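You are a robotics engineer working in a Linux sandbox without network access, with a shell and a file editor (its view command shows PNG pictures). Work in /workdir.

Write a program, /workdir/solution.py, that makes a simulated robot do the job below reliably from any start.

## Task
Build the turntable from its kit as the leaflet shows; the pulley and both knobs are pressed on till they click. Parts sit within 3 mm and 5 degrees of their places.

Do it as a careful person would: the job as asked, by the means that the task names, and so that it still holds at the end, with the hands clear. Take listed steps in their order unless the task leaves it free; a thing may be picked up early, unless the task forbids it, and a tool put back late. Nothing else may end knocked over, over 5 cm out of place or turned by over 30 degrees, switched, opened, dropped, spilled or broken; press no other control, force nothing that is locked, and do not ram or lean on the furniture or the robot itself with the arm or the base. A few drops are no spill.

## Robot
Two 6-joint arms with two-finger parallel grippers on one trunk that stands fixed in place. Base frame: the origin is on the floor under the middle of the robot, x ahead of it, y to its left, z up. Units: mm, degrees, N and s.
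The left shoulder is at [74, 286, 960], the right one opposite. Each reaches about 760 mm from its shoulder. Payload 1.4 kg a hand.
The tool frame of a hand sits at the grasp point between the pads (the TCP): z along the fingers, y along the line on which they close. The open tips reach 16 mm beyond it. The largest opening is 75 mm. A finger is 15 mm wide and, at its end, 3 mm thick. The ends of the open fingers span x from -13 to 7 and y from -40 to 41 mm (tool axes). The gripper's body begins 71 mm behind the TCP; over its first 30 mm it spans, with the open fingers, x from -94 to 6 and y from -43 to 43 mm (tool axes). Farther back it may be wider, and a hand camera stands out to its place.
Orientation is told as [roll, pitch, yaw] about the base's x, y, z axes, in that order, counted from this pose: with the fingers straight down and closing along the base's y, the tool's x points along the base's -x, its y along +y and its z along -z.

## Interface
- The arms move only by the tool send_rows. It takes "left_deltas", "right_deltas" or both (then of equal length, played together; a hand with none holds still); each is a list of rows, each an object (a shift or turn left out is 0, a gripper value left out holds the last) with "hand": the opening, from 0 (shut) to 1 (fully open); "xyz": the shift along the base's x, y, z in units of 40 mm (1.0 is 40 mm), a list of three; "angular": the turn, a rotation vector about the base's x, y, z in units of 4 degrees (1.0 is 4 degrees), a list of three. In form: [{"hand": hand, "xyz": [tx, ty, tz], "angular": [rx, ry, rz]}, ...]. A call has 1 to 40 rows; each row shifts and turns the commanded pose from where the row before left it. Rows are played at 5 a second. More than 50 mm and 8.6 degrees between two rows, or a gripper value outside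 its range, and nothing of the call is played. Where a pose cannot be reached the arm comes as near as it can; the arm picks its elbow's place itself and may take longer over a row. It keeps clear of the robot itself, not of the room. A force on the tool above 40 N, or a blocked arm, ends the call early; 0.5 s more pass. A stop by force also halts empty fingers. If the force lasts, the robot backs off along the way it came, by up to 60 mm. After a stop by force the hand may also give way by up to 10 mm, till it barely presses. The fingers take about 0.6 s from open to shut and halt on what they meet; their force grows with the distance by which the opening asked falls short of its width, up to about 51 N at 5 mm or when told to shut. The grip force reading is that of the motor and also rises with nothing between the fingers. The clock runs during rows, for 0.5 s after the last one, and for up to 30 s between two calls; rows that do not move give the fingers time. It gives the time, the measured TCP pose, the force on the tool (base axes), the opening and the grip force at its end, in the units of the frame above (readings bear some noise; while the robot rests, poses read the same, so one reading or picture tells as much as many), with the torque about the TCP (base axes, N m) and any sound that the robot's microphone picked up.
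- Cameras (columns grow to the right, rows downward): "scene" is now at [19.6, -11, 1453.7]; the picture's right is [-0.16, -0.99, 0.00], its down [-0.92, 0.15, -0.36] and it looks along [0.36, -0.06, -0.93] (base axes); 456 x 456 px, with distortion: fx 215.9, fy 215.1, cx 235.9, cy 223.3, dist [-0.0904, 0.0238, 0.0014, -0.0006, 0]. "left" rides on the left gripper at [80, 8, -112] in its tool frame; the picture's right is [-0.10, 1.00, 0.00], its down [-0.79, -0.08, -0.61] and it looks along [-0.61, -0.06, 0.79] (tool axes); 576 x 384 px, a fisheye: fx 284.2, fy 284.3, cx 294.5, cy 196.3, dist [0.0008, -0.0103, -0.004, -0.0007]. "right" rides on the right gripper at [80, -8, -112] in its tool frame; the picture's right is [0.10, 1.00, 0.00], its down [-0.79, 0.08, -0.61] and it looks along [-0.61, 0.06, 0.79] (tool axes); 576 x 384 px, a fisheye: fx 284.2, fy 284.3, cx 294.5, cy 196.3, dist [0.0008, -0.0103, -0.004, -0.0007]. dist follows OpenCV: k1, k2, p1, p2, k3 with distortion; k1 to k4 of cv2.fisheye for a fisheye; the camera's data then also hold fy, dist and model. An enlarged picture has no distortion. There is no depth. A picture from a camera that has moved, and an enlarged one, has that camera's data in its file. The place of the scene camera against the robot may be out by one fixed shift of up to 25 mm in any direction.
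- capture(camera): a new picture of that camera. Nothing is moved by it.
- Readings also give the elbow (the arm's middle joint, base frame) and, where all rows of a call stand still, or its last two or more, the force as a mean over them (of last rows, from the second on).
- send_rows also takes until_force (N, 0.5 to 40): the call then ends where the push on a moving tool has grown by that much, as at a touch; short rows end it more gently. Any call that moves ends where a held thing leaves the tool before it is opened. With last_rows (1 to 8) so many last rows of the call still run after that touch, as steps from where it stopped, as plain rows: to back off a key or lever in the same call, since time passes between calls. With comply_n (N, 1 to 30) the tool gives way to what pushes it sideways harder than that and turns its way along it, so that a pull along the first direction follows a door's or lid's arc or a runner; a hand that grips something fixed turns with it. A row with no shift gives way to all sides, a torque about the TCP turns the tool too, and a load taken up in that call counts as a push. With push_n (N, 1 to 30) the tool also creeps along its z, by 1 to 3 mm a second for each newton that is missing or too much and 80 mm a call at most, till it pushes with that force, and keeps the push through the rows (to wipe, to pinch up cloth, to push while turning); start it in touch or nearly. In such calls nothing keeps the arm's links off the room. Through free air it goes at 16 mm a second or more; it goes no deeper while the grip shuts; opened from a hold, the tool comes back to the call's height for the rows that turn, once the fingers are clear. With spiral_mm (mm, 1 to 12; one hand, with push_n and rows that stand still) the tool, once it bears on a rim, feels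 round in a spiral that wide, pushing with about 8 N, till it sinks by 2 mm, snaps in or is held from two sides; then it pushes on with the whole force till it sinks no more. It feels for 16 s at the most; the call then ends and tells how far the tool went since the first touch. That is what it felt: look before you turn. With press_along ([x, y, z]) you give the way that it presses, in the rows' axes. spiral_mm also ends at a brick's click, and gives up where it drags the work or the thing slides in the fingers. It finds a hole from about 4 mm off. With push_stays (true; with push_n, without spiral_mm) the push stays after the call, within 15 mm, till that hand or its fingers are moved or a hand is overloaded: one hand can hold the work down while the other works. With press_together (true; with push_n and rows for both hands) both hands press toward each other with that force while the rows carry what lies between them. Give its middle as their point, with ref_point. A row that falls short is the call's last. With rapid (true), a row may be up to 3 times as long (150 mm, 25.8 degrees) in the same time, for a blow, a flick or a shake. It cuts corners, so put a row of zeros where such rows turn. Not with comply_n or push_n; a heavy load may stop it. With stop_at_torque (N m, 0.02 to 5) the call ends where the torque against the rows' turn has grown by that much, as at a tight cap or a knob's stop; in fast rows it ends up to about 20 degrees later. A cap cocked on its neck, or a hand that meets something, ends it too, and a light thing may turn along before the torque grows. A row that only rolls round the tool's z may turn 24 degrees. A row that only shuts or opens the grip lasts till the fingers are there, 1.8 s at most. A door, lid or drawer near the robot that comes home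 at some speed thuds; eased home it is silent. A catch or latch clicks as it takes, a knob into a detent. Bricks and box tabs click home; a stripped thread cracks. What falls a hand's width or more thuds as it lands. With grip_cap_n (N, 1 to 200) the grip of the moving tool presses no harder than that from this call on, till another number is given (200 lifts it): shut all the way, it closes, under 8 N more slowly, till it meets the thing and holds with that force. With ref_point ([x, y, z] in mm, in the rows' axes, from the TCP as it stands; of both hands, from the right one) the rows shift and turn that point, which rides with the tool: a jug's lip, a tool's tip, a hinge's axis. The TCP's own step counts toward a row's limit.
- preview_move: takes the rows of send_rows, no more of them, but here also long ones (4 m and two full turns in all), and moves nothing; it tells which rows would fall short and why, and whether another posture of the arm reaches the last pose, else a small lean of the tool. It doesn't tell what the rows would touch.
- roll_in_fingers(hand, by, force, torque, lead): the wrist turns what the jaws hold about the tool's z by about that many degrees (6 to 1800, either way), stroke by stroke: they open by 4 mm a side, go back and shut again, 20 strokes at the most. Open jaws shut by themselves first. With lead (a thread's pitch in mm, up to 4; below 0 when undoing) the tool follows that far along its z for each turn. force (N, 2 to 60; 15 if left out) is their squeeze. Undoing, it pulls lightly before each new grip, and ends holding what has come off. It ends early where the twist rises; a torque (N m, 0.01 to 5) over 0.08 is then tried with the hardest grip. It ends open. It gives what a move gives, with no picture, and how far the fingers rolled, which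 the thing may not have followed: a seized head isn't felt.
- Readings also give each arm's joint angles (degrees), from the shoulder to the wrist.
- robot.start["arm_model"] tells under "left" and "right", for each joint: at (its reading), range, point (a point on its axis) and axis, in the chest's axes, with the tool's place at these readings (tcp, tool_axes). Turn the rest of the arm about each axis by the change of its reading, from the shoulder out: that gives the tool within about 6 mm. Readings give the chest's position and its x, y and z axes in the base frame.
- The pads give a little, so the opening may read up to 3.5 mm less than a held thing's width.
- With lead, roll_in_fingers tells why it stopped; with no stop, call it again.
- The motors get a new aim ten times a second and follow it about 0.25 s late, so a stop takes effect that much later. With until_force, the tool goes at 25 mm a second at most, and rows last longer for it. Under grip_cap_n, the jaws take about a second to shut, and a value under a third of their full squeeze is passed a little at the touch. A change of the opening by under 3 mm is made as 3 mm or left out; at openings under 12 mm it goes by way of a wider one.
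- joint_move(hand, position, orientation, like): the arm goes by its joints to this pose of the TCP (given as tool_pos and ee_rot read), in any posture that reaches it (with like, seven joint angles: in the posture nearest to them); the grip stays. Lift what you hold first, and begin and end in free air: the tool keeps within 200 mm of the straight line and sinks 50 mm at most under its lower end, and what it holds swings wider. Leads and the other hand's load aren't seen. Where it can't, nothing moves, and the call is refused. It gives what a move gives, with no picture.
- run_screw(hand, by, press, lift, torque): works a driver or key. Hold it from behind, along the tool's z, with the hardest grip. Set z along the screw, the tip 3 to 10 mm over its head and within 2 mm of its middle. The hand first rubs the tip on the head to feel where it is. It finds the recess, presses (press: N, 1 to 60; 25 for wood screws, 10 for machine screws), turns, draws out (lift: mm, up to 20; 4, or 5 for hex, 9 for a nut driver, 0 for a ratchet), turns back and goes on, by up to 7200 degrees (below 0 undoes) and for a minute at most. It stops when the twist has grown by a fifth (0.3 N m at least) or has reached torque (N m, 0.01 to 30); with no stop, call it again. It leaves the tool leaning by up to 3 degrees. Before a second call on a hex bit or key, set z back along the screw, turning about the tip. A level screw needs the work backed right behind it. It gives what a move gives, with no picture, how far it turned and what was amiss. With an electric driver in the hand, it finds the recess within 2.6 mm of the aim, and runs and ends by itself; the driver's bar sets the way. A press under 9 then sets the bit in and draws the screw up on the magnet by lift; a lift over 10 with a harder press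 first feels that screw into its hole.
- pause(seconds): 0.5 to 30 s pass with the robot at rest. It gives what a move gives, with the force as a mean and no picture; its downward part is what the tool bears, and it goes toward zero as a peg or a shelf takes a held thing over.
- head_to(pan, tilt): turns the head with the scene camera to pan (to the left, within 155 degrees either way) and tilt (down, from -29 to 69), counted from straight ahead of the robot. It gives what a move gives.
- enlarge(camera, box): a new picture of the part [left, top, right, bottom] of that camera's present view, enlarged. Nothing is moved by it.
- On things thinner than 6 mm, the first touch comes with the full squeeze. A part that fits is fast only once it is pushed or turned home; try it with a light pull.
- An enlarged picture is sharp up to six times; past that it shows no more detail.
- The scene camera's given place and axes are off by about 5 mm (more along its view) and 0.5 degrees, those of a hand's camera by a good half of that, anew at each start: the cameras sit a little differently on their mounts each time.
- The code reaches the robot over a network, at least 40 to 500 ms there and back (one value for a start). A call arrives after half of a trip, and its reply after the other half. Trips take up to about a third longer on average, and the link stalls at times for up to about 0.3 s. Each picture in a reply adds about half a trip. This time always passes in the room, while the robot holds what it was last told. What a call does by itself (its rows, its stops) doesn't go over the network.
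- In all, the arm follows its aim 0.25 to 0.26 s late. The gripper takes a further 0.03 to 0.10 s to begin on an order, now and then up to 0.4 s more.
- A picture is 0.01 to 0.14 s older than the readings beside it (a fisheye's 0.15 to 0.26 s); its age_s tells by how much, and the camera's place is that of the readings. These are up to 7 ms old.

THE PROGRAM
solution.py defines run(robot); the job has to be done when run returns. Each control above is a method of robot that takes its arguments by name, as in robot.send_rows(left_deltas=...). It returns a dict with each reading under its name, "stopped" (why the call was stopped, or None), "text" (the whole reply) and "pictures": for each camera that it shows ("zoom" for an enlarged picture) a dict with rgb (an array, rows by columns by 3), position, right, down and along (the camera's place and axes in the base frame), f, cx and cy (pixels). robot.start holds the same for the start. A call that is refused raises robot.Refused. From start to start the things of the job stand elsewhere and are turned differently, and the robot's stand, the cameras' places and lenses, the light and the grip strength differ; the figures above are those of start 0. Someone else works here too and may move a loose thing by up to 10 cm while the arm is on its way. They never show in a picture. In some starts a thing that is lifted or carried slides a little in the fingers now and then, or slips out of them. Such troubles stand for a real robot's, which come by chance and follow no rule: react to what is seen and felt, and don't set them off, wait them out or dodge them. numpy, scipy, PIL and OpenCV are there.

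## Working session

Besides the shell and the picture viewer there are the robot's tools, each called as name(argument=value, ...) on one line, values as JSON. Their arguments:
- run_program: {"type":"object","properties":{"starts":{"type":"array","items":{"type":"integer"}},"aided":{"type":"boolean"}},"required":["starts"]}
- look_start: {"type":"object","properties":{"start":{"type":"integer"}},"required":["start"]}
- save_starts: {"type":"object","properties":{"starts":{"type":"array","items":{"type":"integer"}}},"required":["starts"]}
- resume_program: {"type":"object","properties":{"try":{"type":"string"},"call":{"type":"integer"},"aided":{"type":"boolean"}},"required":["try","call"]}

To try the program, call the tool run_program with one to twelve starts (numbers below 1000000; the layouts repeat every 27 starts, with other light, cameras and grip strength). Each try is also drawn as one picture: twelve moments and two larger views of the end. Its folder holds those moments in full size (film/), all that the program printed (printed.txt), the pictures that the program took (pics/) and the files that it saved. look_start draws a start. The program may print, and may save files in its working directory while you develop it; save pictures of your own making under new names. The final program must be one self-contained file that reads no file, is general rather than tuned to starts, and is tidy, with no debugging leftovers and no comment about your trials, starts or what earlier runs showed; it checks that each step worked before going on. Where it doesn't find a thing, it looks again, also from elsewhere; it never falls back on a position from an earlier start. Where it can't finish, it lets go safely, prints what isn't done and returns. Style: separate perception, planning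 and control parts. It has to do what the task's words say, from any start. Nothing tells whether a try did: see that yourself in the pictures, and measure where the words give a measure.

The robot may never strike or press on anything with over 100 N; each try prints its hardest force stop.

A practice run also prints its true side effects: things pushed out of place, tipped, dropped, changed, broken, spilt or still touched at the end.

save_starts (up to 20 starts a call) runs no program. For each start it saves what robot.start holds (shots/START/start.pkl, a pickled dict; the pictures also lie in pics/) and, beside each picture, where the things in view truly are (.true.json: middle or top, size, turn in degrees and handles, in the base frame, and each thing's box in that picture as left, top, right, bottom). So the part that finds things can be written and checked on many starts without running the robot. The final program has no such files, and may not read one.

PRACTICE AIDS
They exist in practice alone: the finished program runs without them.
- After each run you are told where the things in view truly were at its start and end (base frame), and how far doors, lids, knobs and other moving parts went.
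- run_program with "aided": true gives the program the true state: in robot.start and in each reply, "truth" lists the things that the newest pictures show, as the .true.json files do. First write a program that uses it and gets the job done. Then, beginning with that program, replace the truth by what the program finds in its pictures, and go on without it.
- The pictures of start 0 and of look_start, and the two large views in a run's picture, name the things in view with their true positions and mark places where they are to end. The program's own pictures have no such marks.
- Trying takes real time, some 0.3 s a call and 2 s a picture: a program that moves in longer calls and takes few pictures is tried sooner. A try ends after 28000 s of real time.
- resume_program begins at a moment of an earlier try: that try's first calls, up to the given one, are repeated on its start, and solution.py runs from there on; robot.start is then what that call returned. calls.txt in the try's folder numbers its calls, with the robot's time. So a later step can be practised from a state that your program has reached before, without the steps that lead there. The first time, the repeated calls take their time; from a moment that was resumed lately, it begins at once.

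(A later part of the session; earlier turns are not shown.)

```bash
cd /workdir && wc -l src/*.py && ls tools runs
```

```text
   101 src/a_geometry.py
   140 src/b_camera.py
   188 src/c_shapes.py
   127 src/d_kit.py
   169 src/e_fit.py
   191 src/f_arm.py
   295 src/g_find.py
   241 src/h_eyes.py
   313 src/i_plan.py
   118 src/j_control.py
   193 src/k_hand.py
   163 src/l_job.py
     4 src/z_run.py
  2243 total
runs:
003_start0
004_start8
005_start0
006_start1
006_start10
006_start13
006_start18
006_start20
006_start21
006_start3
006_start7
007_start0
007_start10
007_start13
007_start2
007_start25
007_start7
008_start0
009_start0
009_start13
009_start29
009_start52
010_start0
010_start11
010_start12
010_start14
010_start16
010_start17
010_start19
010_start2
010_start4
010_start6
010_start8
010_start9
011_start23
011_start5
012_start10
012_start12
012_start13
012_start5

tools:
cal.py
cal_parts.py
cal_plinth.py
det.py
detall.sh
dev.sh
ed.py
ev.sh
exp.sh
lib.py
mont.py
plans.py
prep.py
sh.sh
```

```bash
cd /workdir && cat src/f_arm.py src/i_plan.py
```

```text
# ============================================================================
# The robot's build. A posture is six angles (degrees): the arm's bearing,
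# shoulder, elbow, wrist pitch, wrist swing and roll.
# ============================================================================

SHOULDER_OFFSET, UPPER_ARM, FOREARM, WRIST_LINK = 20.0, 264.0, 252.2, 74.0
STRAIGHT_ELBOW = 13.8
WRIST_TO_TCP = np.array([44.0, 0.0, 166.4])
JOINT_LIMITS = np.array([[-140, 140], [-60, 110], [STRAIGHT_ELBOW, 160], [-88, 88], [-88, 88], [-118, 118]], float)
ARM_ROOTS = {"left": (60, 300, 0), "right": (60, -300, 0)}      # from the chest
TRUNK = Shape([block((316, 830), -300, -75, "black"),
               *[rod(90, -80, 50, "black", at=root[:2]) for root in ARM_ROOTS.values()]])


class Kinematics:
    """Postures and tool poses of an arm whose first axis stands upright through the root."""

    def __init__(self, root):
        self.root = np.array(root, float)

    def chain(self, posture):
        """A point on each joint's axis, these axes, and the tool's pose."""
        a, s, e, p, w, r = np.moveaxis(np.radians(posture), -1, 0)[..., None]
        out, side = np.cos(a) * X + np.sin(a) * Y, np.cos(a) * Y - np.sin(a) * X

        def leaning(angle):
            return np.sin(angle) * out + np.cos(angle) * Z

        shoulder = self.root + SHOULDER_OFFSET * out
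        elbow = shoulder + UPPER_ARM * leaning(s)
        knuckle = elbow + FOREARM * leaning(s + e - np.radians(STRAIGHT_ELBOW))
        link, inward = leaning(s + e + p), leaning(s + e + p + np.pi / 2)
        wrist = knuckle + WRIST_LINK * link
        z = np.cos(w) * link + np.sin(w) * side
        x = np.cos(r) * inward + np.sin(r) * np.cross(z, inward)
        tool = np.zeros(z.shape[:-1] + (4, 4))
        tool[..., :3, :] = np.stack([x, np.cross(z, x), z, wrist + WRIST_TO_TCP[0] * x + WRIST_TO_TCP[2] * z], -1)
        tool[..., 3, 3] = 1
        points = np.stack([self.root + 0 * z, shoulder, elbow, knuckle, wrist, wrist], -2)
        return points, np.stack([Z + 0 * z, side, side, side, -inward, z], -2), tool

    def tool(self, posture):
        return self.chain(posture)[2]

    def posture(self, tool):
        """The postures for tool poses; the elbow is straight where they are too far off."""
        x, z = tool[..., :3, 0], tool[..., :3, 2]
        wrist = tool[..., :3, 3] - WRIST_TO_TCP[0] * x - WRIST_TO_TCP[2] * z - self.root
        out = unit(wrist * (1, 1, 0))
        side = np.cross(Z, out)
        swing = (z * side).sum(-1)
        link = unit(z - swing[..., None] * side)
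        inward = np.cross(side, link)
        knuckle = wrist - WRIST_LINK * link
        ahead, up = (knuckle * out).sum(-1) - SHOULDER_OFFSET, knuckle[..., 2]
        cosine = (ahead ** 2 + up ** 2 - UPPER_ARM ** 2 - FOREARM ** 2) / (2 * UPPER_ARM * FOREARM)
        bend = np.arccos(np.clip(cosine, -1, 1))
        shoulder = np.arctan2(ahead, up) - np.arctan2(FOREARM * np.sin(bend), UPPER_ARM + FOREARM * np.cos(bend))
        elbow = bend + np.radians(STRAIGHT_ELBOW)
        pitch = np.arctan2((link * out).sum(-1), link[..., 2]) - shoulder - elbow
        roll = np.arctan2((x * np.cross(z, inward)).sum(-1), (x * inward).sum(-1))
        angles = [np.arctan2(out[..., 1], out[..., 0]), shoulder, elbow, pitch, np.arcsin(np.clip(swing, -1, 1)), roll]
        return wrap(np.degrees(np.stack(angles, -1)))


class ArmModel:
    """Where a hand truly is in the world for a given reading; a Kalman filter learns it from the hand's pictures.

    The state holds four twists or postures: the errors of the root, of the joints and of the tool, and the
    joints' play, which is forgotten as the arm moves on.
    """

    PLAY = np.array([1.1, 1.1, 1.1, 0.3, 0.3, 0.3])
    PRIOR = np.concatenate([[12, 12, 12, 0.7, 0.7, 0.5], [1, 1, 1, 2, 2, 2], [3, 3, 3, 0.4, 0.4, 0.4], PLAY])

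    def __init__(self, root):
        self.kinematics = Kinematics(root)
        self.base = np.eye(4)
        self.forget()

    def forget(self):
        self.state, self.variance = np.zeros(24), np.diag(self.PRIOR ** 2)

    def _errors(self):
        root, joints, tool, play = self.state.reshape(4, 6)
        return self.base @ twist(root, self.kinematics.root), joints, twist(tool + play, np.zeros(3))

    @property
    def root(self):
        return apply(self._errors()[0], self.kinematics.root)

    def hand_at(self, posture):
        root, joints, tool = self._errors()
        return root @ self.kinematics.tool(posture + joints) @ tool

    def posture_for(self, hands):
        """The postures to command for hand poses, and the angle that each has to spare (0 or less: out of reach)."""
        root, joints, tool = self._errors()
        true = self.kinematics.posture(inverse(root) @ hands @ inverse(tool))
        posture = true - joints
        spare = np.minimum(posture - JOINT_LIMITS[:, 0], JOINT_LIMITS[:, 1] - posture).min(-1)
        bend = np.minimum(true[..., 2], posture[..., 2]) - STRAIGHT_ELBOW
        return posture, np.minimum(spare, 0.4 * bend)

    def travel(self, distance, strain):
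        """Take in that the hand has moved that far, and that the force on it has changed by that much."""
        kept = np.concatenate([np.ones(18), np.full(6, np.exp(-distance / 80))])
        share = max(1 - kept[-1] ** 2, 0.3) + (strain / 8) ** 2
        fresh = np.concatenate([np.zeros(18), share * self.PLAY ** 2])
        self.state, self.variance = self.state * kept, self.variance * np.outer(kept, kept) + np.diag(fresh)

    def _slopes(self, posture):
        """How the hand shifts and turns with each entry of the state."""
        root, joints, _ = self._errors()
        hand = self.hand_at(posture)
        points, axes, _ = self.kinematics.chain(posture + joints)
        points, axes = apply(root, np.vstack([points[[0, 0, 0]], points])), np.vstack([np.eye(3), axes]) @ root[:3, :3].T
        turns = np.hstack([np.radians(np.cross(axes, hand[:3, 3] - points)), axes]).T
        own = np.kron(np.eye(2), hand[:3, :3])
        return np.hstack([np.vstack([root[:3, :3], np.zeros((3, 3))]), turns, own, own])

    def doubt(self, posture):
        slopes = self._slopes(posture)
        return np.linalg.cholesky(slopes @ self.variance @ slopes.T)

    def learn(self, posture, seen, variance):
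        """Take in that the hand was seen at a pose, with that variance."""
        before = self.state
        for _ in range(3):
            slopes, hand = self._slopes(posture), self.hand_at(posture)
            miss = np.concatenate([(seen - hand)[:3, 3], np.degrees(turn_vector(seen[:3, :3] @ hand[:3, :3].T))])
            gain = self.variance @ slopes.T @ np.linalg.inv(slopes @ self.variance @ slopes.T + variance)
            self.state = before + gain @ (miss + slopes @ (self.state - before))
        self.variance = self.variance - gain @ slopes @ self.variance
        self.variance = (self.variance + self.variance.T) / 2


FULL_GAP = 75.0
FINGER_FRONT = 6.5
# Sections through a finger: z, the x of its back, and how far its inner and outer faces lie from the pad.
FINGER = np.array([[16.5, -6.5, 0, 3.2], [-11, -34, 1.9, 7.6], [-36, -60, 3.6, 18.3], [-51, -94, 4.6, 25],
                   [-71, -94, 5, 26]])
# Balls round the gripper's body, its motor and its camera: x, y, z, radius.
GRIPPER_BALLS = np.array([*[(x, y, -76, 18) for x in (-10, -44, -78) for y in (-26, 0, 26)],
                          (-44, 0, -110, 30), (-44, 0, -140, 30), (-44, 0, -170, 38),
                          *[(x, 0, -128, 10) for x in (0, 20, 40, 60)], (90, -9, -125, 17), (90, 9, -125, 17)], float)


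def make_hand_balls():
    """Balls round the shut hand, and the side to which each moves as it opens."""
    balls = [(*ball, 0) for ball in GRIPPER_BALLS]
    for z in (14.9, 10, 3, -4, -11, -21, -33, -46, -60):
        back, inner, outer = (np.interp(-z, -FINGER[:, 0], FINGER[:, k]) for k in (1, 2, 3))
        radius = (outer - inner) / 2
        balls += [(x, side * (inner + radius), z, radius, side) for side in (-1, 1)
                  for x in np.linspace(FINGER_FRONT - 0.6 * radius, back + 1.4 * radius, 3)]
    balls = np.array(balls)
    return balls[:, :3], balls[:, 3], balls[:, 4]


HAND_BALLS, HAND_RADII, HAND_SIDES = make_hand_balls()


def finger_edges(gap):
    """The edges of the fingers that their hand's camera sees well."""
    runs = [((5.7, 3.3, 13.5), (5.7, 7.6, -11)), ((5.7, 8.3, -13), (5.7, 19.5, -40)),
            ((5.7, 1.5, 16.3), (5.7, 2.3, 16.3)), ((5.7, -0.1, 14.5), (-6.7, -0.1, 14.5)),
            ((-6.7, -0.1, 14.5), (-44.3, 2.4, -22))]
    borders = [(np.array(run) + Y * gap / 2) * (1, side, 1) for run in runs for side in (-1, 1)]
    return Shape([rod(0.01, 0, 0.01, "black", rims=NEITHER)], borders)


@cache
def finger_faces(gap):
    """The planes that bound the convex pieces of both fingers, and their rail."""
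    pieces = [[(x, side * (gap / 2 + y), z) for z, back, inner, outer in FINGER[k:k + 2]
               for x in (FINGER_FRONT, back) for y in (inner, outer + 0.5)] for k in range(3) for side in (-1, 1)]
    pieces.append([(x, y, z) for x in (-94, 6) for y in (-60, 60) for z in (-53, -92)])
    return [ConvexHull(corners).equations for corners in pieces]


def fingers_hide(gap, eye, points):
    """Which points, given in the hand's frame, the fingers hide from the eye."""
    hidden = np.zeros(len(points), bool)
    for faces in finger_faces(round(gap)):
        rates = (points - eye) @ faces[:, :3].T
        shares = (0.6 - faces[:, :3] @ eye - faces[:, 3]) / np.where(rates == 0, 1e-9, rates)
        hidden |= np.where(rates < 0, shares, 0).max(1) < np.where(rates >= 0, shares, 1).min(1)
    return hidden


# ============================================================================
# Planning: grips, routes and paths
# ============================================================================

# Where the pads may sit on each part: width, place, span of the gripped faces, heights, bearings of the hand.
ACROSS_TUBE = [side + off for side in (90, 270) for off in range(-45, 46, 15)]
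HOLDS = {
    "bearing": [(32, (0, 0), (18, 30), (24, 27, 28.5, 30), [0])],
    "motor": [(32, (0, 0), (0, 30), (16, 24, 27, 28.5, 30), [0])],
    "spindle": [(7, (0, 0), (25, 64), (36, 44, 52, 58), [0])],
    "pulley": [(16, (0, 0), (0, 17), (9, 11, 13), [0])],
    "knob": [(24, (0, 0), (0, 16), (9, 11, 13), [0])],
    "idler": [(32, (0, 0), (0, 11), (6, 9, 10, 11.5), [0])],
    "platter": [(12, (x, 0), (0, 14), (10, 12), [0, 180]) for x in (28, 38, 50)],
    "mat": [(38, (0, 0), (3, 15), (12.5, 14, 15), [0])],
    "rest": [(14, (0, 0), (18, 56), (38, 50), [0]), (22, (0, 0), (18, 68), (38, 50, 60), [90])],
    "pillar": [(28, (0, 0), (18, 52), (23, 31, 39, 47), [0]), (16, (0, 0), (0, 16), (10,), [0])],
    "tone arm": [(24, (0, 0), (0, 18), (10, 12.5, 17), ACROSS_TUBE), (9, (0, -42), (0, 18), (9.5, 11.5), [90, 270])],
    "weight": [(30, (0, 0), (8, 26), (18, 20, 22), [0]), (48, (0, 0), (0, 8), (5,), [0])],
    "ring": [(26, (0, 0), (0, 14), (8, 10, 12), [0])],
}
PINCH = np.array([0.0, 0.0, 9.5])       # the middle of the pads, in the hand's frame
LEAST_OPENING = 10.0                    # beyond a part's width
RIGHTS_ITSELF = {"knob": 30, "ring": 30, "idler": 30, "weight": 30, "pulley": 20, "motor": 18, "bearing": 10}
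STOP_COST = 6.0
LIFT = 25.0
HOVER = 12.0
ABOVE_PARTS = 105.0                     # the height at which an empty hand passes over any loose part

Grips = namedtuple("Grips", "poses widths costs")
Leg = namedtuple("Leg", "cost side part grip width")


@cache
def grips_for(kind):
    """Poses of the hand in a part's frame. Thin parts that lie are taken with the very tips."""
    pitches = list(range(-70, 76, 5))
    if SHAPES[kind].radius < 60 and kind not in TWO_SIDED:
        pitches += [sign * pitch for sign in (1, -1) for pitch in (*range(80, 180, 10), 125, 135, 145)]
    grips = []
    for width, place, (low, high), heights, bearings in HOLDS[kind]:
        for height, bearing, pitch in product(heights, bearings, pitches):
            rotation = turn(Z, bearing) @ turn(Y, -pitch) @ FINGERS_DOWN
            for inset in (0, 3) if width <= 16 and kind not in SYMMETRY and 30 <= abs(pitch) <= 150 else (0,):
                point = np.array([*place, height if abs(pitch) <= 90 else low + high - height], float)
                point -= inset * np.sign(pitch) * turn(Z, bearing)[:, 0]
                cost = 0.3 * max(0, height + 6 - high) + 0.02 * height + 0.04 * norm(place) + 0.3 * inset
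                grips.append((pose(rotation, point - rotation @ PINCH), width, cost))
    return Grips(*(np.array(column, float) for column in zip(*grips)))


@cache
def equal_turns(step):
    return np.array([pose(turn(Z, yaw)) for yaw in range(0, 360, step)])


def hand_balls(hands, gaps):
    local = HAND_BALLS + np.multiply.outer(np.multiply.outer(gaps, HAND_SIDES / 2), Y)
    return local @ np.swapaxes(hands[..., :3, :3], -1, -2) + hands[..., None, :3, 3]


def distances(centres, reach, obstacles):
    """For each solid of the obstacles, the balls that come within their reach of it, and how near."""
    rows, balls = (index.ravel() for index in np.indices(centres.shape[:2]))
    centres = centres.reshape(-1, 3)
    for thing in obstacles:
        skin, near = apply(thing.pose, thing.shape.skin), np.arange(len(centres))
        for axis in (2, 1, 0):
            low, high = skin[:, axis].min(), skin[:, axis].max()
            near = near[np.abs(centres[near, axis] - (low + high) / 2) < (high - low) / 2 + reach[balls[near]]]
        local = apply(inverse(thing.pose), centres[near])
        for solid in thing.shape.solids if len(near) else ():
            yield rows[near], balls[near], solid.distance(local)


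def crowding(hands, gaps, obstacles, strict=1.0):
    """The cost of hand poses for coming near things; the farther from the tips, the more room is wanted."""
    margins = 1.4 + 0.04 * np.linalg.norm(HAND_BALLS - (0, 0, 15), axis=1)
    total = np.zeros(len(hands))
    for rows, balls, distance in distances(hand_balls(hands, gaps), HAND_RADII + 4 * margins, obstacles):
        room = np.full(len(hands), np.inf)
        np.minimum.at(room, rows, (distance - HAND_RADII[balls]) / margins[balls])
        cost = 8 * np.exp(-1.8 * np.abs(room)) + 60 * np.maximum(0.9 * strict - room, 0)
        total += np.where(room > 0.3 * strict, cost, np.inf)
    return total


def straining(model, hands, stroke, strict=1.0):
    """The cost of hand poses, and of rising from them, for coming near the end of the arm's reach."""
    posture, spare = model.posture_for(hands)
    spare = np.minimum(spare, model.posture_for(shifted(hands, stroke * Z))[1])
    cost = 8 * np.exp(-np.abs(spare) / 2.8) + 8 * np.maximum(4 * strict - spare, 0) + (posture[..., 5] / 180) ** 2
    return np.where(spare > 1.5 * strict, cost, np.inf)


def opening_for(hand, width, obstacles, most):
    """The widest opening for which there is room."""
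    gaps = np.linspace(min(width + most, FULL_GAP), width + 7, 8)
    costs = np.minimum(crowding(np.array([hand] * len(gaps)), gaps, obstacles, 0), 99)
    return gaps[np.argmax(costs <= min(costs[-1], 50) + 0.25)] if costs[-1] < 99 else gaps[-1]


class Router:
    """Plans how a part gets to its seat: by which hand and grip, and by way of which stops on the board.

    Tables of costs run over places of the part, hands, grips and the turns that leave the part the same.
    """

    def __init__(self, kind, goal, stroke, models, obstacles):
        self.kind, self.stroke, self.models, self.obstacles = kind, stroke, models, obstacles
        self.shape, self.grips = SHAPES[kind], grips_for(kind)
        self.turns = equal_turns(SYMMETRY.get(kind, 10))
        self.goals = goal @ equal_turns(15)[:6 if kind == "platter" else 1]
        self.goal_costs = np.minimum(np.arange(len(self.goals)), 1) * 4.0
        self.stops = []         # batches of places, their turns, and the cost of going on from each
        self.breadth = 0
        self.onward = self._cheapest(self._table(self.goals, self.turns, self.grips, stroke), self.goal_costs)

    def first_leg(self, part, hands):
        """How to pick the part up where it is; of equal ways, one near to where a hand is now."""
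        places = np.array([part.pose] + [upended(part).pose] * (self.kind in TWO_SIDED))
        table = self._table(places, self.turns, self.grips, LIFT)
        grips = self.turns[None] @ self.grips.poses[:, None]
        for k, side in enumerate(self.models):
            change = np.abs(places[:, None, None] @ grips - hands[side])[..., :3, :3].max((-1, -2))
            table[:, k] += 0.6 * np.minimum(1, 3 * change)
        while self._worth_more_stops((table + self.onward[..., None]).min()) and np.isfinite(table.min()):
            self._add_stops()
        totals = table + self.onward[..., None]
        place, side, grip, step = np.unravel_index(totals.argmin(), totals.shape)
        return Leg(totals.min(), list(self.models)[side], places[place], grips[grip, step], self.grips.widths[grip])

    def next_place(self, side, held, width, to_seat=True):
        """Where to take a part that is held so: its pose there, or None, and whether that is its seat."""
        grip = Grips(inverse(held)[None], np.array([width]), np.zeros(1))
        while True:
            best = (np.inf, None, False)
            for places, turns, onward in [(self.goals, self.turns, self.goal_costs - 4)] * to_seat + self.stops:
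                if self.kind not in SYMMETRY:
                    turns = turns @ pose(turn(Z, 90 - np.degrees(np.arctan2(held[1, 1], held[1, 0]))))
                seat = places is self.goals
                table = self._table(places, turns, grip, self.stroke if seat else LIFT, 0.4)
                totals = table[:, list(self.models).index(side), 0] + onward[:, None]
                if totals.min(initial=np.inf) < best[0]:
                    place, step = np.unravel_index(totals.argmin(), totals.shape)
                    best = (totals.min(), places[place] @ turns[step], seat)
            if not self._worth_more_stops(best[0]):
                return best[1:]
            self._add_stops()

    def _worth_more_stops(self, cost):
        return cost > 10 + 12 * self.breadth and self.breadth < 2

    def _table(self, places, turns, grips, stroke, strict=1.0):
        hands = places[:, None, None] @ turns[None, None] @ grips.poses[None, :, None]
        shape = hands.shape[:3]
        hands, grip = hands.reshape(-1, 4, 4), np.indices(shape)[1].ravel()
        costs = np.full((len(self.models), len(hands)), np.inf)
        level = np.flatnonzero((hands[:, 2, 2] < -0.2) & (np.abs(hands[:, 2, 1]) < 0.65))
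        for some in np.array_split(level, 1 + len(level) // 4000):
            costs[:, some] = [straining(model, hands[some], stroke, strict) for model in self.models.values()]
            some = some[np.isfinite(costs[:, some]).any(0)]
            lean = np.degrees(np.arccos(np.minimum(-hands[some, 2, 2], 1)))
            costs[:, some] += (crowding(hands[some], grips.widths[grip[some]] + LEAST_OPENING, self.obstacles, strict)
                               + (lean / 35) ** 2 + grips.costs[grip[some]] / 2)
        if grips is self.grips:
            costs += self._own_room[grip] / 2
        return costs.reshape(-1, *shape).swapaxes(0, 1)

    @cached_property
    def _own_room(self):
        return crowding(self.grips.poses, self.grips.widths + LEAST_OPENING, [Thing(self.shape, np.eye(4))])

    @staticmethod
    def _cheapest(table, onward):
        return (table.min(-1) + onward[:, None, None]).min(0, initial=np.inf)

    def _add_stops(self):
        """Also think of setting the part down on the way: upright at first, then leaning or lying too."""
        self.breadth += 1
        spots = lattice(25 - BOARD_HALF, BOARD_HALF - 25, 41.2).reshape(-1, 3)
        batches = []
        for rotation, turns, penalty, falls_upright in self._attitudes():
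            places = shifted(np.array([resting(self.shape, rotation)] * len(spots)), spots)
            if not falls_upright:
                free = self._free(places)
            table = self._table(places[free], turns, self.grips, LIFT).min(-1, keepdims=True)
            batches.append((places[free], turns, penalty, table, batches[0][3] if falls_upright else table))
        for _ in range(4):
            self.stops = [(places, turns, STOP_COST + penalty + (leaving[..., 0] + self.onward).min((1, 2)))
                          for places, turns, penalty, _, leaving in batches]
            for batch, stop in zip(batches, self.stops):
                self.onward = np.minimum(self.onward, self._cheapest(batch[3], stop[2]))

    def _attitudes(self):
        """Ways to set the part down: its rotation, equal turns, a penalty, and whether it then falls upright."""
        if self.kind in SYMMETRY:
            yaws = range(0, SYMMETRY[self.kind], 30)
            ways = [(turn(Z, yaw), self.turns, 0, False) for yaw in yaws]
        else:
            ways = [(np.eye(3), equal_turns(20), 3 * (self.kind == "spindle"), False)]
        if self.breadth > 1 and self.shape.radius < 60:
            headings = [turn(Z, yaw) for yaw in range(0, 360, 30)]
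            leans = [share * RIGHTS_ITSELF[self.kind] for share in (0.5, 1) if self.kind in RIGHTS_ITSELF]
            ways += [(heading @ turn(Y, lean), equal_turns(180), 1 + k, True)
                     for k, lean in enumerate(leans) for heading in headings]
            if self.kind != "idler":
                lying = turn(Y, LYING_TILT.get(self.kind, 90))
                ways += [(heading @ lying, equal_turns(180), 2, False) for heading in headings]
        return ways

    def _free(self, places):
        """Which places leave room round the part, well within the board."""
        skin = self.shape.skin[::2] @ places[0, :3, :3].T + places[:, None, :3, 3]
        free = (np.abs(skin[..., :2]) < BOARD_HALF - 6).all((1, 2))
        others = [thing for thing in self.obstacles if thing is not TABLE]
        for rows, _, distance in distances(skin, np.full(skin.shape[1], 14), others):
            free[rows[distance < 14]] = False
        return free


def eased(count):
    return (1 - np.cos(np.pi * np.arange(1, count + 1) / count)) / 2


def straight(start, goal, pace=30.0):
    """Hand poses along a straight line, one for each row."""
    rows = max(norm((goal - start)[:3, 3]) / pace, angle_of(goal @ inverse(start)) / 7)
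    return [between(start, goal, share) for share in eased(int(1.6 * rows) + 1)]


def swing(model, start, goal, pace=40.0):
    """Hand poses along which the joints turn evenly."""
    a, b = (model.posture_for(hand)[0] for hand in (start, goal))
    probe = model.hand_at(np.linspace(a, b, 11))
    rows = 10 * max(max(norm((q - p)[:3, 3]) / pace, angle_of(q @ inverse(p)) / 7.5) for p, q in zip(probe, probe[1:]))
    return list(model.hand_at(a + np.outer(eased(int(1.6 * rows) + 1), b - a)))


def raised(model, hand, rise):
    """The hand's pose that much higher, and drawn in as far as the arm's reach demands."""
    out = unit((hand[:3, 3] - model.root) * (1, 1, 0))
    shifts = np.outer(sorted(range(-200, 100, 4), key=abs), out) + rise * Z
    spare = model.posture_for(shifted(np.array([hand] * len(shifts)), shifts))[1]
    return shifted(hand, shifts[np.argmax(np.minimum(spare, np.clip(model.posture_for(hand)[1], 2, 4) - 0.01))])


def plan_path(model, start, goal, gap, load, obstacles):
    """The lowest way up, across and down that keeps the hand and the points of its load clear."""
    radii = np.concatenate([HAND_RADII, np.zeros(len(load))])
    far = norm((goal - start)[:2, 3]) > 50
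    lowest = max(start[2, 3], goal[2, 3], ABOVE_PARTS if far and not len(load) else 0)
    best = (np.inf, None)
    for tucked, rise in product((False, True), range(0, 211, 15)):
        marks = [raised(model, hand, lowest + rise - hand[2, 3]) for hand in (start, goal)]
        if tucked:
            marks[1:1] = [drawn_in(model, hand) for hand in marks]
        path = straight(start, marks[0])
        for a, b in zip(marks, marks[1:]):
            path += swing(model, a, b)
        hands = np.array([start] + path + straight(marks[-1], goal))
        centres = np.concatenate([hand_balls(hands, gap), [apply(hand, load) for hand in hands]], 1)
        centres = np.concatenate([centres[:1], (centres[1:] + centres[:-1]) / 2, centres[1:]])
        aside = np.minimum(*(np.linalg.norm((centres - centres[k])[..., :2], axis=-1) for k in (0, -1)))
        wanted, lacks = np.minimum(0.5 * aside - 1, 16) + radii, np.zeros(len(centres))
        for rows, balls, distance in distances(centres, radii + 16, obstacles):
            np.maximum.at(lacks, rows, (wanted[rows, balls] - distance) * (aside[rows, balls] > 1))
        lack = (lacks ** 3).sum()
        if lack < 0.7 * best[0]:
            best = (lack, hands[1:])
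            plan_path.lack = lacks.max(); plan_path.info = (tucked, rise, centres[lacks.argmax()], aside[lacks.argmax()], wanted[lacks.argmax()], hands)  # DEV
        if lack < 1:
            break
    return best[1]


def drawn_in(model, hand):
    """An easy pose with the fingers down, at the bearing and the height of the given one."""
    bearing = turn(Z, model.posture_for(hand)[0][0])
    return pose(bearing @ FINGERS_DOWN, (*(model.root + 380 * bearing[:, 0])[:2], hand[2, 3]))


def spots_to_search(bench, eye, radius):
    """The middles of patches that cover the table, first those that are hidden from the eye or in doubt."""
    spots = lattice(*TABLE_AREA, 12, 6).reshape(-1, 3)
    spots[bench.plinth.distance(spots + 20 * Z) < 0, 2] += DECK_Z
    things = [thing for thing in bench.things()[1:] if thing is not bench.leaflet]
    clear = np.min([thing.distance(spots + 3 * Z) for thing in things], 0) > 7
    spots = spots[clear & ~bench.leaflet.hides(eye, spots, 0)]
    weights = 0.02 + np.any([thing.hides(eye, spots, 3) for thing in things], 0)
    for thing in bench.refuted:
        weights += np.linalg.norm(spots - thing.middle, axis=1) < 25
    near = np.linalg.norm((spots[:, None] - spots[::3])[..., :2], axis=-1) < radius
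    while (weights @ near).max() > 0.6:
        patch = near[:, (weights @ near).argmax()]
        yield (spots[patch & (weights > 0)].min(0) + spots[patch & (weights > 0)].max(0)) / 2
        weights[patch] = 0


def lookout(model, mount, spot, obstacles):
    """The cost and the pose of a hand high up whose camera looks steeply down on a spot, past the fingers."""
    low, high = JOINT_LIMITS.T * (0.6, 0.9, 1, 0.9, 0.4, 0.9) + np.outer((18, -10), np.arange(6) == 2)
    hands = model.hand_at(np.random.default_rng(0).uniform(low, high, (150000, 6)))
    hands = hands[(np.abs(hands[:, 2, 3] - 190) < 50) & (hands[:, 2, 2] < -0.6)]
    cameras = hands @ mount
    sights = spot - cameras[:, :3, 3]
    aimed = (unit(sights) * (cameras[:, :3, :3] @ turn(X, 20)[:, 2])).sum(1)
    costs = 400 * (1 - aimed) + 12 * unit(sights)[:, 2] + np.abs(np.linalg.norm(sights, axis=1) - 330) / 40
    best = np.argsort(costs)[:300]
    costs = costs[best] + 5 * crowding(hands[best], np.full(len(best), FULL_GAP), obstacles, 3)
    return costs.min(), hands[best[costs.argmin()]]
```

```bash
cd /workdir && cat src/j_control.py src/k_hand.py
```

```text
# ============================================================================
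# Control: the link to the robot, and one arm
# ============================================================================

STILL = {"xyz": [0.0, 0.0, 0.0]}


class Setback(Exception):
    """A step didn't work out; it may be tried again after a new look."""


class Slip(Setback):
    """The held part has left the fingers."""


class Link:
    """The robot's controls. It listens for clicks, and makes a setback of a refusal."""

    def __init__(self, robot):
        self.robot, self.start, self.clicked = robot, robot.start, False

    def __getattr__(self, control):
        def call(**arguments):
            try:
                reply = getattr(self.robot, control)(**arguments)
            except self.robot.Refused as refusal:
                raise Setback(f"{control} was refused: {refusal}") from None
            self.clicked |= any(sound in str(reply.get("heard")) for sound in ("snap", "click"))
            return reply
        return call


class Arm:
    """Moves one hand to poses in the world, and keeps track of what it holds."""

    def __init__(self, robot, side):
        self.robot, self.side = robot, side
        self.model = ArmModel(np.add(robot.start["chest position"], ARM_ROOTS[side]))
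        self.part = self.held = self.width = None
        self._note(robot.start)
        self.aim = self.read        # the reading at which the arm would come to rest in free air

    @property
    def posture(self):
        return self.model.kinematics.posture(self.read)

    @property
    def hand(self):
        return self.model.hand_at(self.posture)

    def follow(self, path, gap=None, touching=False):
        """Go through hand poses; the fingers narrow before that, or widen after it."""
        rows, last = [], self.aim
        for aim in self.model.kinematics.tool(self.model.posture_for(np.array(path))[0]):
            shift, spin = (aim - last)[:3, 3], np.degrees(turn_vector(aim[:3, :3] @ last[:3, :3].T))
            count = int(max(norm(shift) / 48, norm(spin) / 8.4)) + 1
            rows += [{"xyz": (shift / 40 / count).tolist(), "angular": (spin / 4 / count).tolist()}] * count
            last = aim
        if gap is not None and abs(gap - self.gap) > 3:
            rows.insert(0 if gap < self.gap else len(rows), {"hand": float(gap / FULL_GAP)})
        self._play(rows + [STILL], last)
        if not touching:
            self.aim = between(self.aim, self.read, 0.4 if norm((self.aim - self.read)[:3, 3]) < 5 else 1)

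    def go(self, goal, pace=30.0, **options):
        start = self.model.hand_at(self.model.kinematics.posture(self.aim))
        self.follow(straight(start, goal, pace), **options)

    def rise_to(self, height):
        """Go straight up at first, and then as the arm's reach allows."""
        start = self.hand
        clear = shifted(start, 20 * Z)
        if self.model.posture_for(clear)[1] <= 0:
            clear = raised(self.model, start, 20)
        top = raised(self.model, clear, max(height - clear[2, 3], 5))
        self.follow(straight(start, clear, 10) + straight(clear, top, 20))

    def ease_off(self):
        self.go(self.hand, 6, touching=True)

    def feel_in(self, width, force):
        """Press down and feel round in a spiral till the held part sinks in."""
        self._play([STILL] * 2, None, push_n=force, spiral_mm=width, press_along=[0, 0, -1])

    def grip(self, part, grip, width):
        self._play([{"hand": 0.0}, STILL, STILL], self.aim)
        if not width - 4.5 < self.gap < width + 2.5:
            self.let_go(max(self.gap, width) + LEAST_OPENING)
            raise Setback(f"the fingers didn't close on the {part.name}")
        held = inverse(self.hand) @ part.pose
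        self.part, self.held, self.width = part, shifted(held, -apply(held @ grip, PINCH)[1] * Y), width

    def let_go(self, gap):
        self.part = None
        self._play([{"hand": float(min(gap / FULL_GAP, 1))}, STILL, STILL], self.aim)

    def _play(self, rows, aim, **options):
        for first in range(0, len(rows), 40):
            some, force = rows[first:first + 40], self.force
            self._note(self.robot.send_rows(**{f"{self.side}_deltas": some}, **options))
            distance = sum(40 * norm(row.get("xyz", 0)) + 12 * norm(row.get("angular", 0)) for row in some)
            self.model.travel(distance, norm(self.force - force))
            if self.stopped:
                self._note({**self.robot.pause(seconds=1), "stopped": self.stopped})
                break
        self.aim = self.read if self.stopped or aim is None else aim
        if self.part and self.gap < 2.5:
            name, self.part = self.part.name, None
            raise Slip(f"the {name} slipped out of the fingers")

    def _note(self, reply):
        turned = Rotation.from_euler("xyz", reply[f"{self.side}_ee_rot"], degrees=True).as_matrix()
        self.read = pose(turned @ FINGERS_DOWN, reply[f"{self.side}_tool_pos"])
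        self.gap = float(reply[f"{self.side}_finger_gap"])
        self.force = np.array(reply[f"{self.side}_wrist_force"], float)
        self.stopped = reply.get("stopped")


# ============================================================================
# Control: what a hand can do
# ============================================================================

class Hand:
    """An arm with its camera."""

    PARKED = np.array([55.0, 5, 96, 79, 0, 55])

    def __init__(self, robot, side, bench):
        self.robot, self.bench, self.arm = robot, bench, Arm(robot, side)
        self.camera = HandCamera(robot, self.arm, bench)
        self.model = self.arm.model
        self.outward = np.sign(ARM_ROOTS[side][1])
        self.calibrated = False
        self.taken_from = None

    def travel(self, goal, gap=None):
        arm = self.arm
        load = apply(arm.held, arm.part.shape.hull) if arm.part else np.zeros((0, 3))
        width = min(arm.gap, gap or FULL_GAP)
        arm.follow(plan_path(self.model, arm.hand, goal, width, load, self.bench.obstacles(arm.part)), gap)
        if norm((arm.hand - goal)[:3, 3]) > 15:
            raise Setback(f"the {arm.side} hand didn't get where it was to go")

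    def park(self):
        """Take the arm aside, out of the scene camera's view and the other arm's way."""
        goal = self.model.hand_at(self.PARKED * (self.outward, 1, 1, 1, 1, self.outward))
        if norm((self.arm.hand - goal)[:3, 3]) < 20:
            return
        if self.bench.trunk:
            self.travel(goal)
        else:
            self.arm.follow(swing(self.model, self.arm.hand, goal))

    def withdraw(self):
        """Get the hand clear of whatever it is at."""
        arm = self.arm
        if not arm.part and arm.gap < 10:
            arm.let_go(arm.gap + 14)
        bottom = apply(arm.hand @ arm.held, arm.part.shape.skin)[:, 2].min() if arm.part else arm.hand[2, 3] - 17
        if bottom < ABOVE_PARTS:
            arm.rise_to(arm.hand[2, 3] + min(ABOVE_PARTS - bottom, 55))

    def calibrate(self):
        """Learn the camera's and the arm's errors from high over the board."""
        for bearing in (-20, 0, -35):
            self.model.forget()
            scores = []
            for doubt, lean, roll, reach in ((4, 14, 0, 430), (1, 22, 50, 440), (0, 18, -50, 400)):
                heading = turn(Z, self.outward * (bearing + roll / 4))
                rotation = heading @ turn(Y, -lean) @ turn(Z, -self.outward * roll) @ FINGERS_DOWN
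                self.travel(pose(rotation, (*(self.model.root + reach * heading[:, 0])[:2], 170)), FULL_GAP)
                if doubt:
                    self.camera.calibrate(doubt)
                scores.append(self.camera.locate(12000))
            self.calibrated = min(scores) > 0.33
            if self.calibrated:
                return
        raise Setback(f"the {self.arm.side} camera can't make out the board")

    def approach(self, part, leg):
        """Go over a part and look at it closely; returns whether it is there."""
        goal = part.pose @ leg.grip
        self.travel(raised(self.model, goal, max(35, part.top + 30 - goal[2, 3])), self._opening(part, leg))
        self.camera.locate()
        return self.camera.inspect(part)

    def pick(self, part, leg):
        arm = self.arm
        self.travel(shifted(part.pose @ leg.grip, HOVER * Z), self._opening(part, leg))
        for step in range(6):
            self.camera.locate()
            if not self.camera.track(part):
                raise Setback(f"the {part.name} is no longer where it was")
            if step == 5 or norm((part.pose @ leg.grip - arm.hand)[:3, 3]) < 1.1 + 0.15 * step:
                break
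            arm.go(part.pose @ leg.grip, 6)
        arm.grip(part, leg.grip, leg.width)
        self.taken_from = part.pose
        arm.go(shifted(arm.hand, LIFT * Z), 8)
        self._check_load()

    def carry(self, where):
        self.travel(where @ inverse(self.arm.held))
        self._look_at_load()

    def set_down(self, where):
        """Lower the held part onto the board and let go of it; returns whether it is then seen there."""
        arm, part = self.arm, self.arm.part
        arm.go(shifted(where, 3 * Z) @ inverse(arm.held), 5)
        self._look_at_load()
        for excess in (1.5, 3.5):
            if self._lower(where, where[2, 3] - excess) < where[2, 3] + 0.8:
                break
        self.release(part)
        self.camera.locate()
        part.seen_from = self.camera.wide.eye
        return self.camera.inspect(part)

    def release(self, part):
        arm = self.arm
        arm.ease_off()
        arm.let_go(opening_for(arm.hand, arm.width, self.bench.obstacles(part), 16))
        arm.rise_to(part.top + 26)

    def insert(self, seat, where):
        """Bring the held part into its seat, turned as given."""
        arm, part = self.arm, self.arm.part
        spin = inverse(self.bench.place_of(seat)) @ where
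        self.robot.clicked = False
        for _ in range(4):
            home = self.camera.find_seat(seat)
            if home is None:
                raise Setback("the plinth is no longer where it was")
            home = home @ spin
            self._line_up(shifted(home, (seat.entry - seat.home + 2.5) * Z))
            if self._engage(seat, home) and self._slide_home(seat, home) and (not seat.clicks or self._press()):
                return
            arm.go(shifted(arm.hand, (seat.entry + 10 - part.pose[2, 3]) * Z), 5)
            self._check_load()
        raise Setback(f"the {seat.label} doesn't go home")

    def check_fit(self, part, where):
        """Whether a part that was let go sits as given; None if it can't be made out."""
        for _ in range(2):
            part.pose = where
            self.camera.locate()
            if self.camera.measure_fitted(part):
                miss = (part.pose - where)[:3, 3]
                return max(norm(miss[:2]), miss[2]) < 2.8 and angle_of(part.pose @ inverse(where)) < 4.5
            self.arm.rise_to(self.arm.hand[2, 3] + 35)
        return None

    def _opening(self, part, leg):
        return opening_for(part.pose @ leg.grip, leg.width, self.bench.obstacles(part), 28)

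    def _look_at_load(self):
        self.camera.locate()
        return self.camera.measure_held()

    def _check_load(self):
        if not (self._look_at_load() or self._look_at_load()):
            raise Setback(f"the {self.arm.part.name} can't be made out in the fingers")

    def _line_up(self, where):
        arm, part = self.arm, self.arm.part
        for step in range(5):
            arm.go(where @ inverse(arm.held), 5)
            self._check_load()
            if norm((part.pose - where)[:2, 3]) < 0.8 + 0.15 * step and angle_of(part.pose @ inverse(where)) < 1:
                return

    def _lower(self, where, height):
        """Aim the held part at a pose, but with its foot at the height; returns the height that it gets to."""
        arm = self.arm
        arm.go(shifted(where, (height - where[2, 3]) * Z) @ inverse(arm.held), 3, touching=True)
        self._look_at_load()
        return arm.part.pose[2, 3]

    def _engage(self, seat, home):
        """Get the part onto its pin or into its hole."""
        if any(self._lower(home, seat.entry - depth) < seat.entry - 2.6 for depth in (5.5, 7.5)):
            return True
        self.arm.feel_in(3, 8)
        self._look_at_load()
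        return self.arm.part.pose[2, 3] < seat.entry - 2.6

    def _slide_home(self, seat, home):
        """Lower the part till it stops; returns whether that is at the depth of its seat."""
        stalls = 0
        while stalls < 4 and not self.robot.clicked:
            before = self.arm.part.pose[2, 3]
            aim = max(before - 16, seat.home - 3 - 2.5 * stalls)
            rest = self._lower(home, aim) - seat.home
            if aim < seat.home - 1.5 and rest < (3 if seat.clicks else 1.2) + 0.6 * stalls:
                return True
            stalls += rest < 3 or self.arm.part.pose[2, 3] > before - 2
            if stalls == 2 and rest > 3:
                self.arm.feel_in(2, 15)
                self._look_at_load()
        return self.robot.clicked

    def _press(self):
        """Push harder and harder till the part clicks."""
        arm, start = self.arm, self.arm.hand
        for excess in range(6, 40, 3):
            if self.robot.clicked or arm.stopped or arm.force[2] > 34:
                break
            arm.go(shifted(start, -excess * Z), 4, touching=True)
        return self.robot.clicked
```

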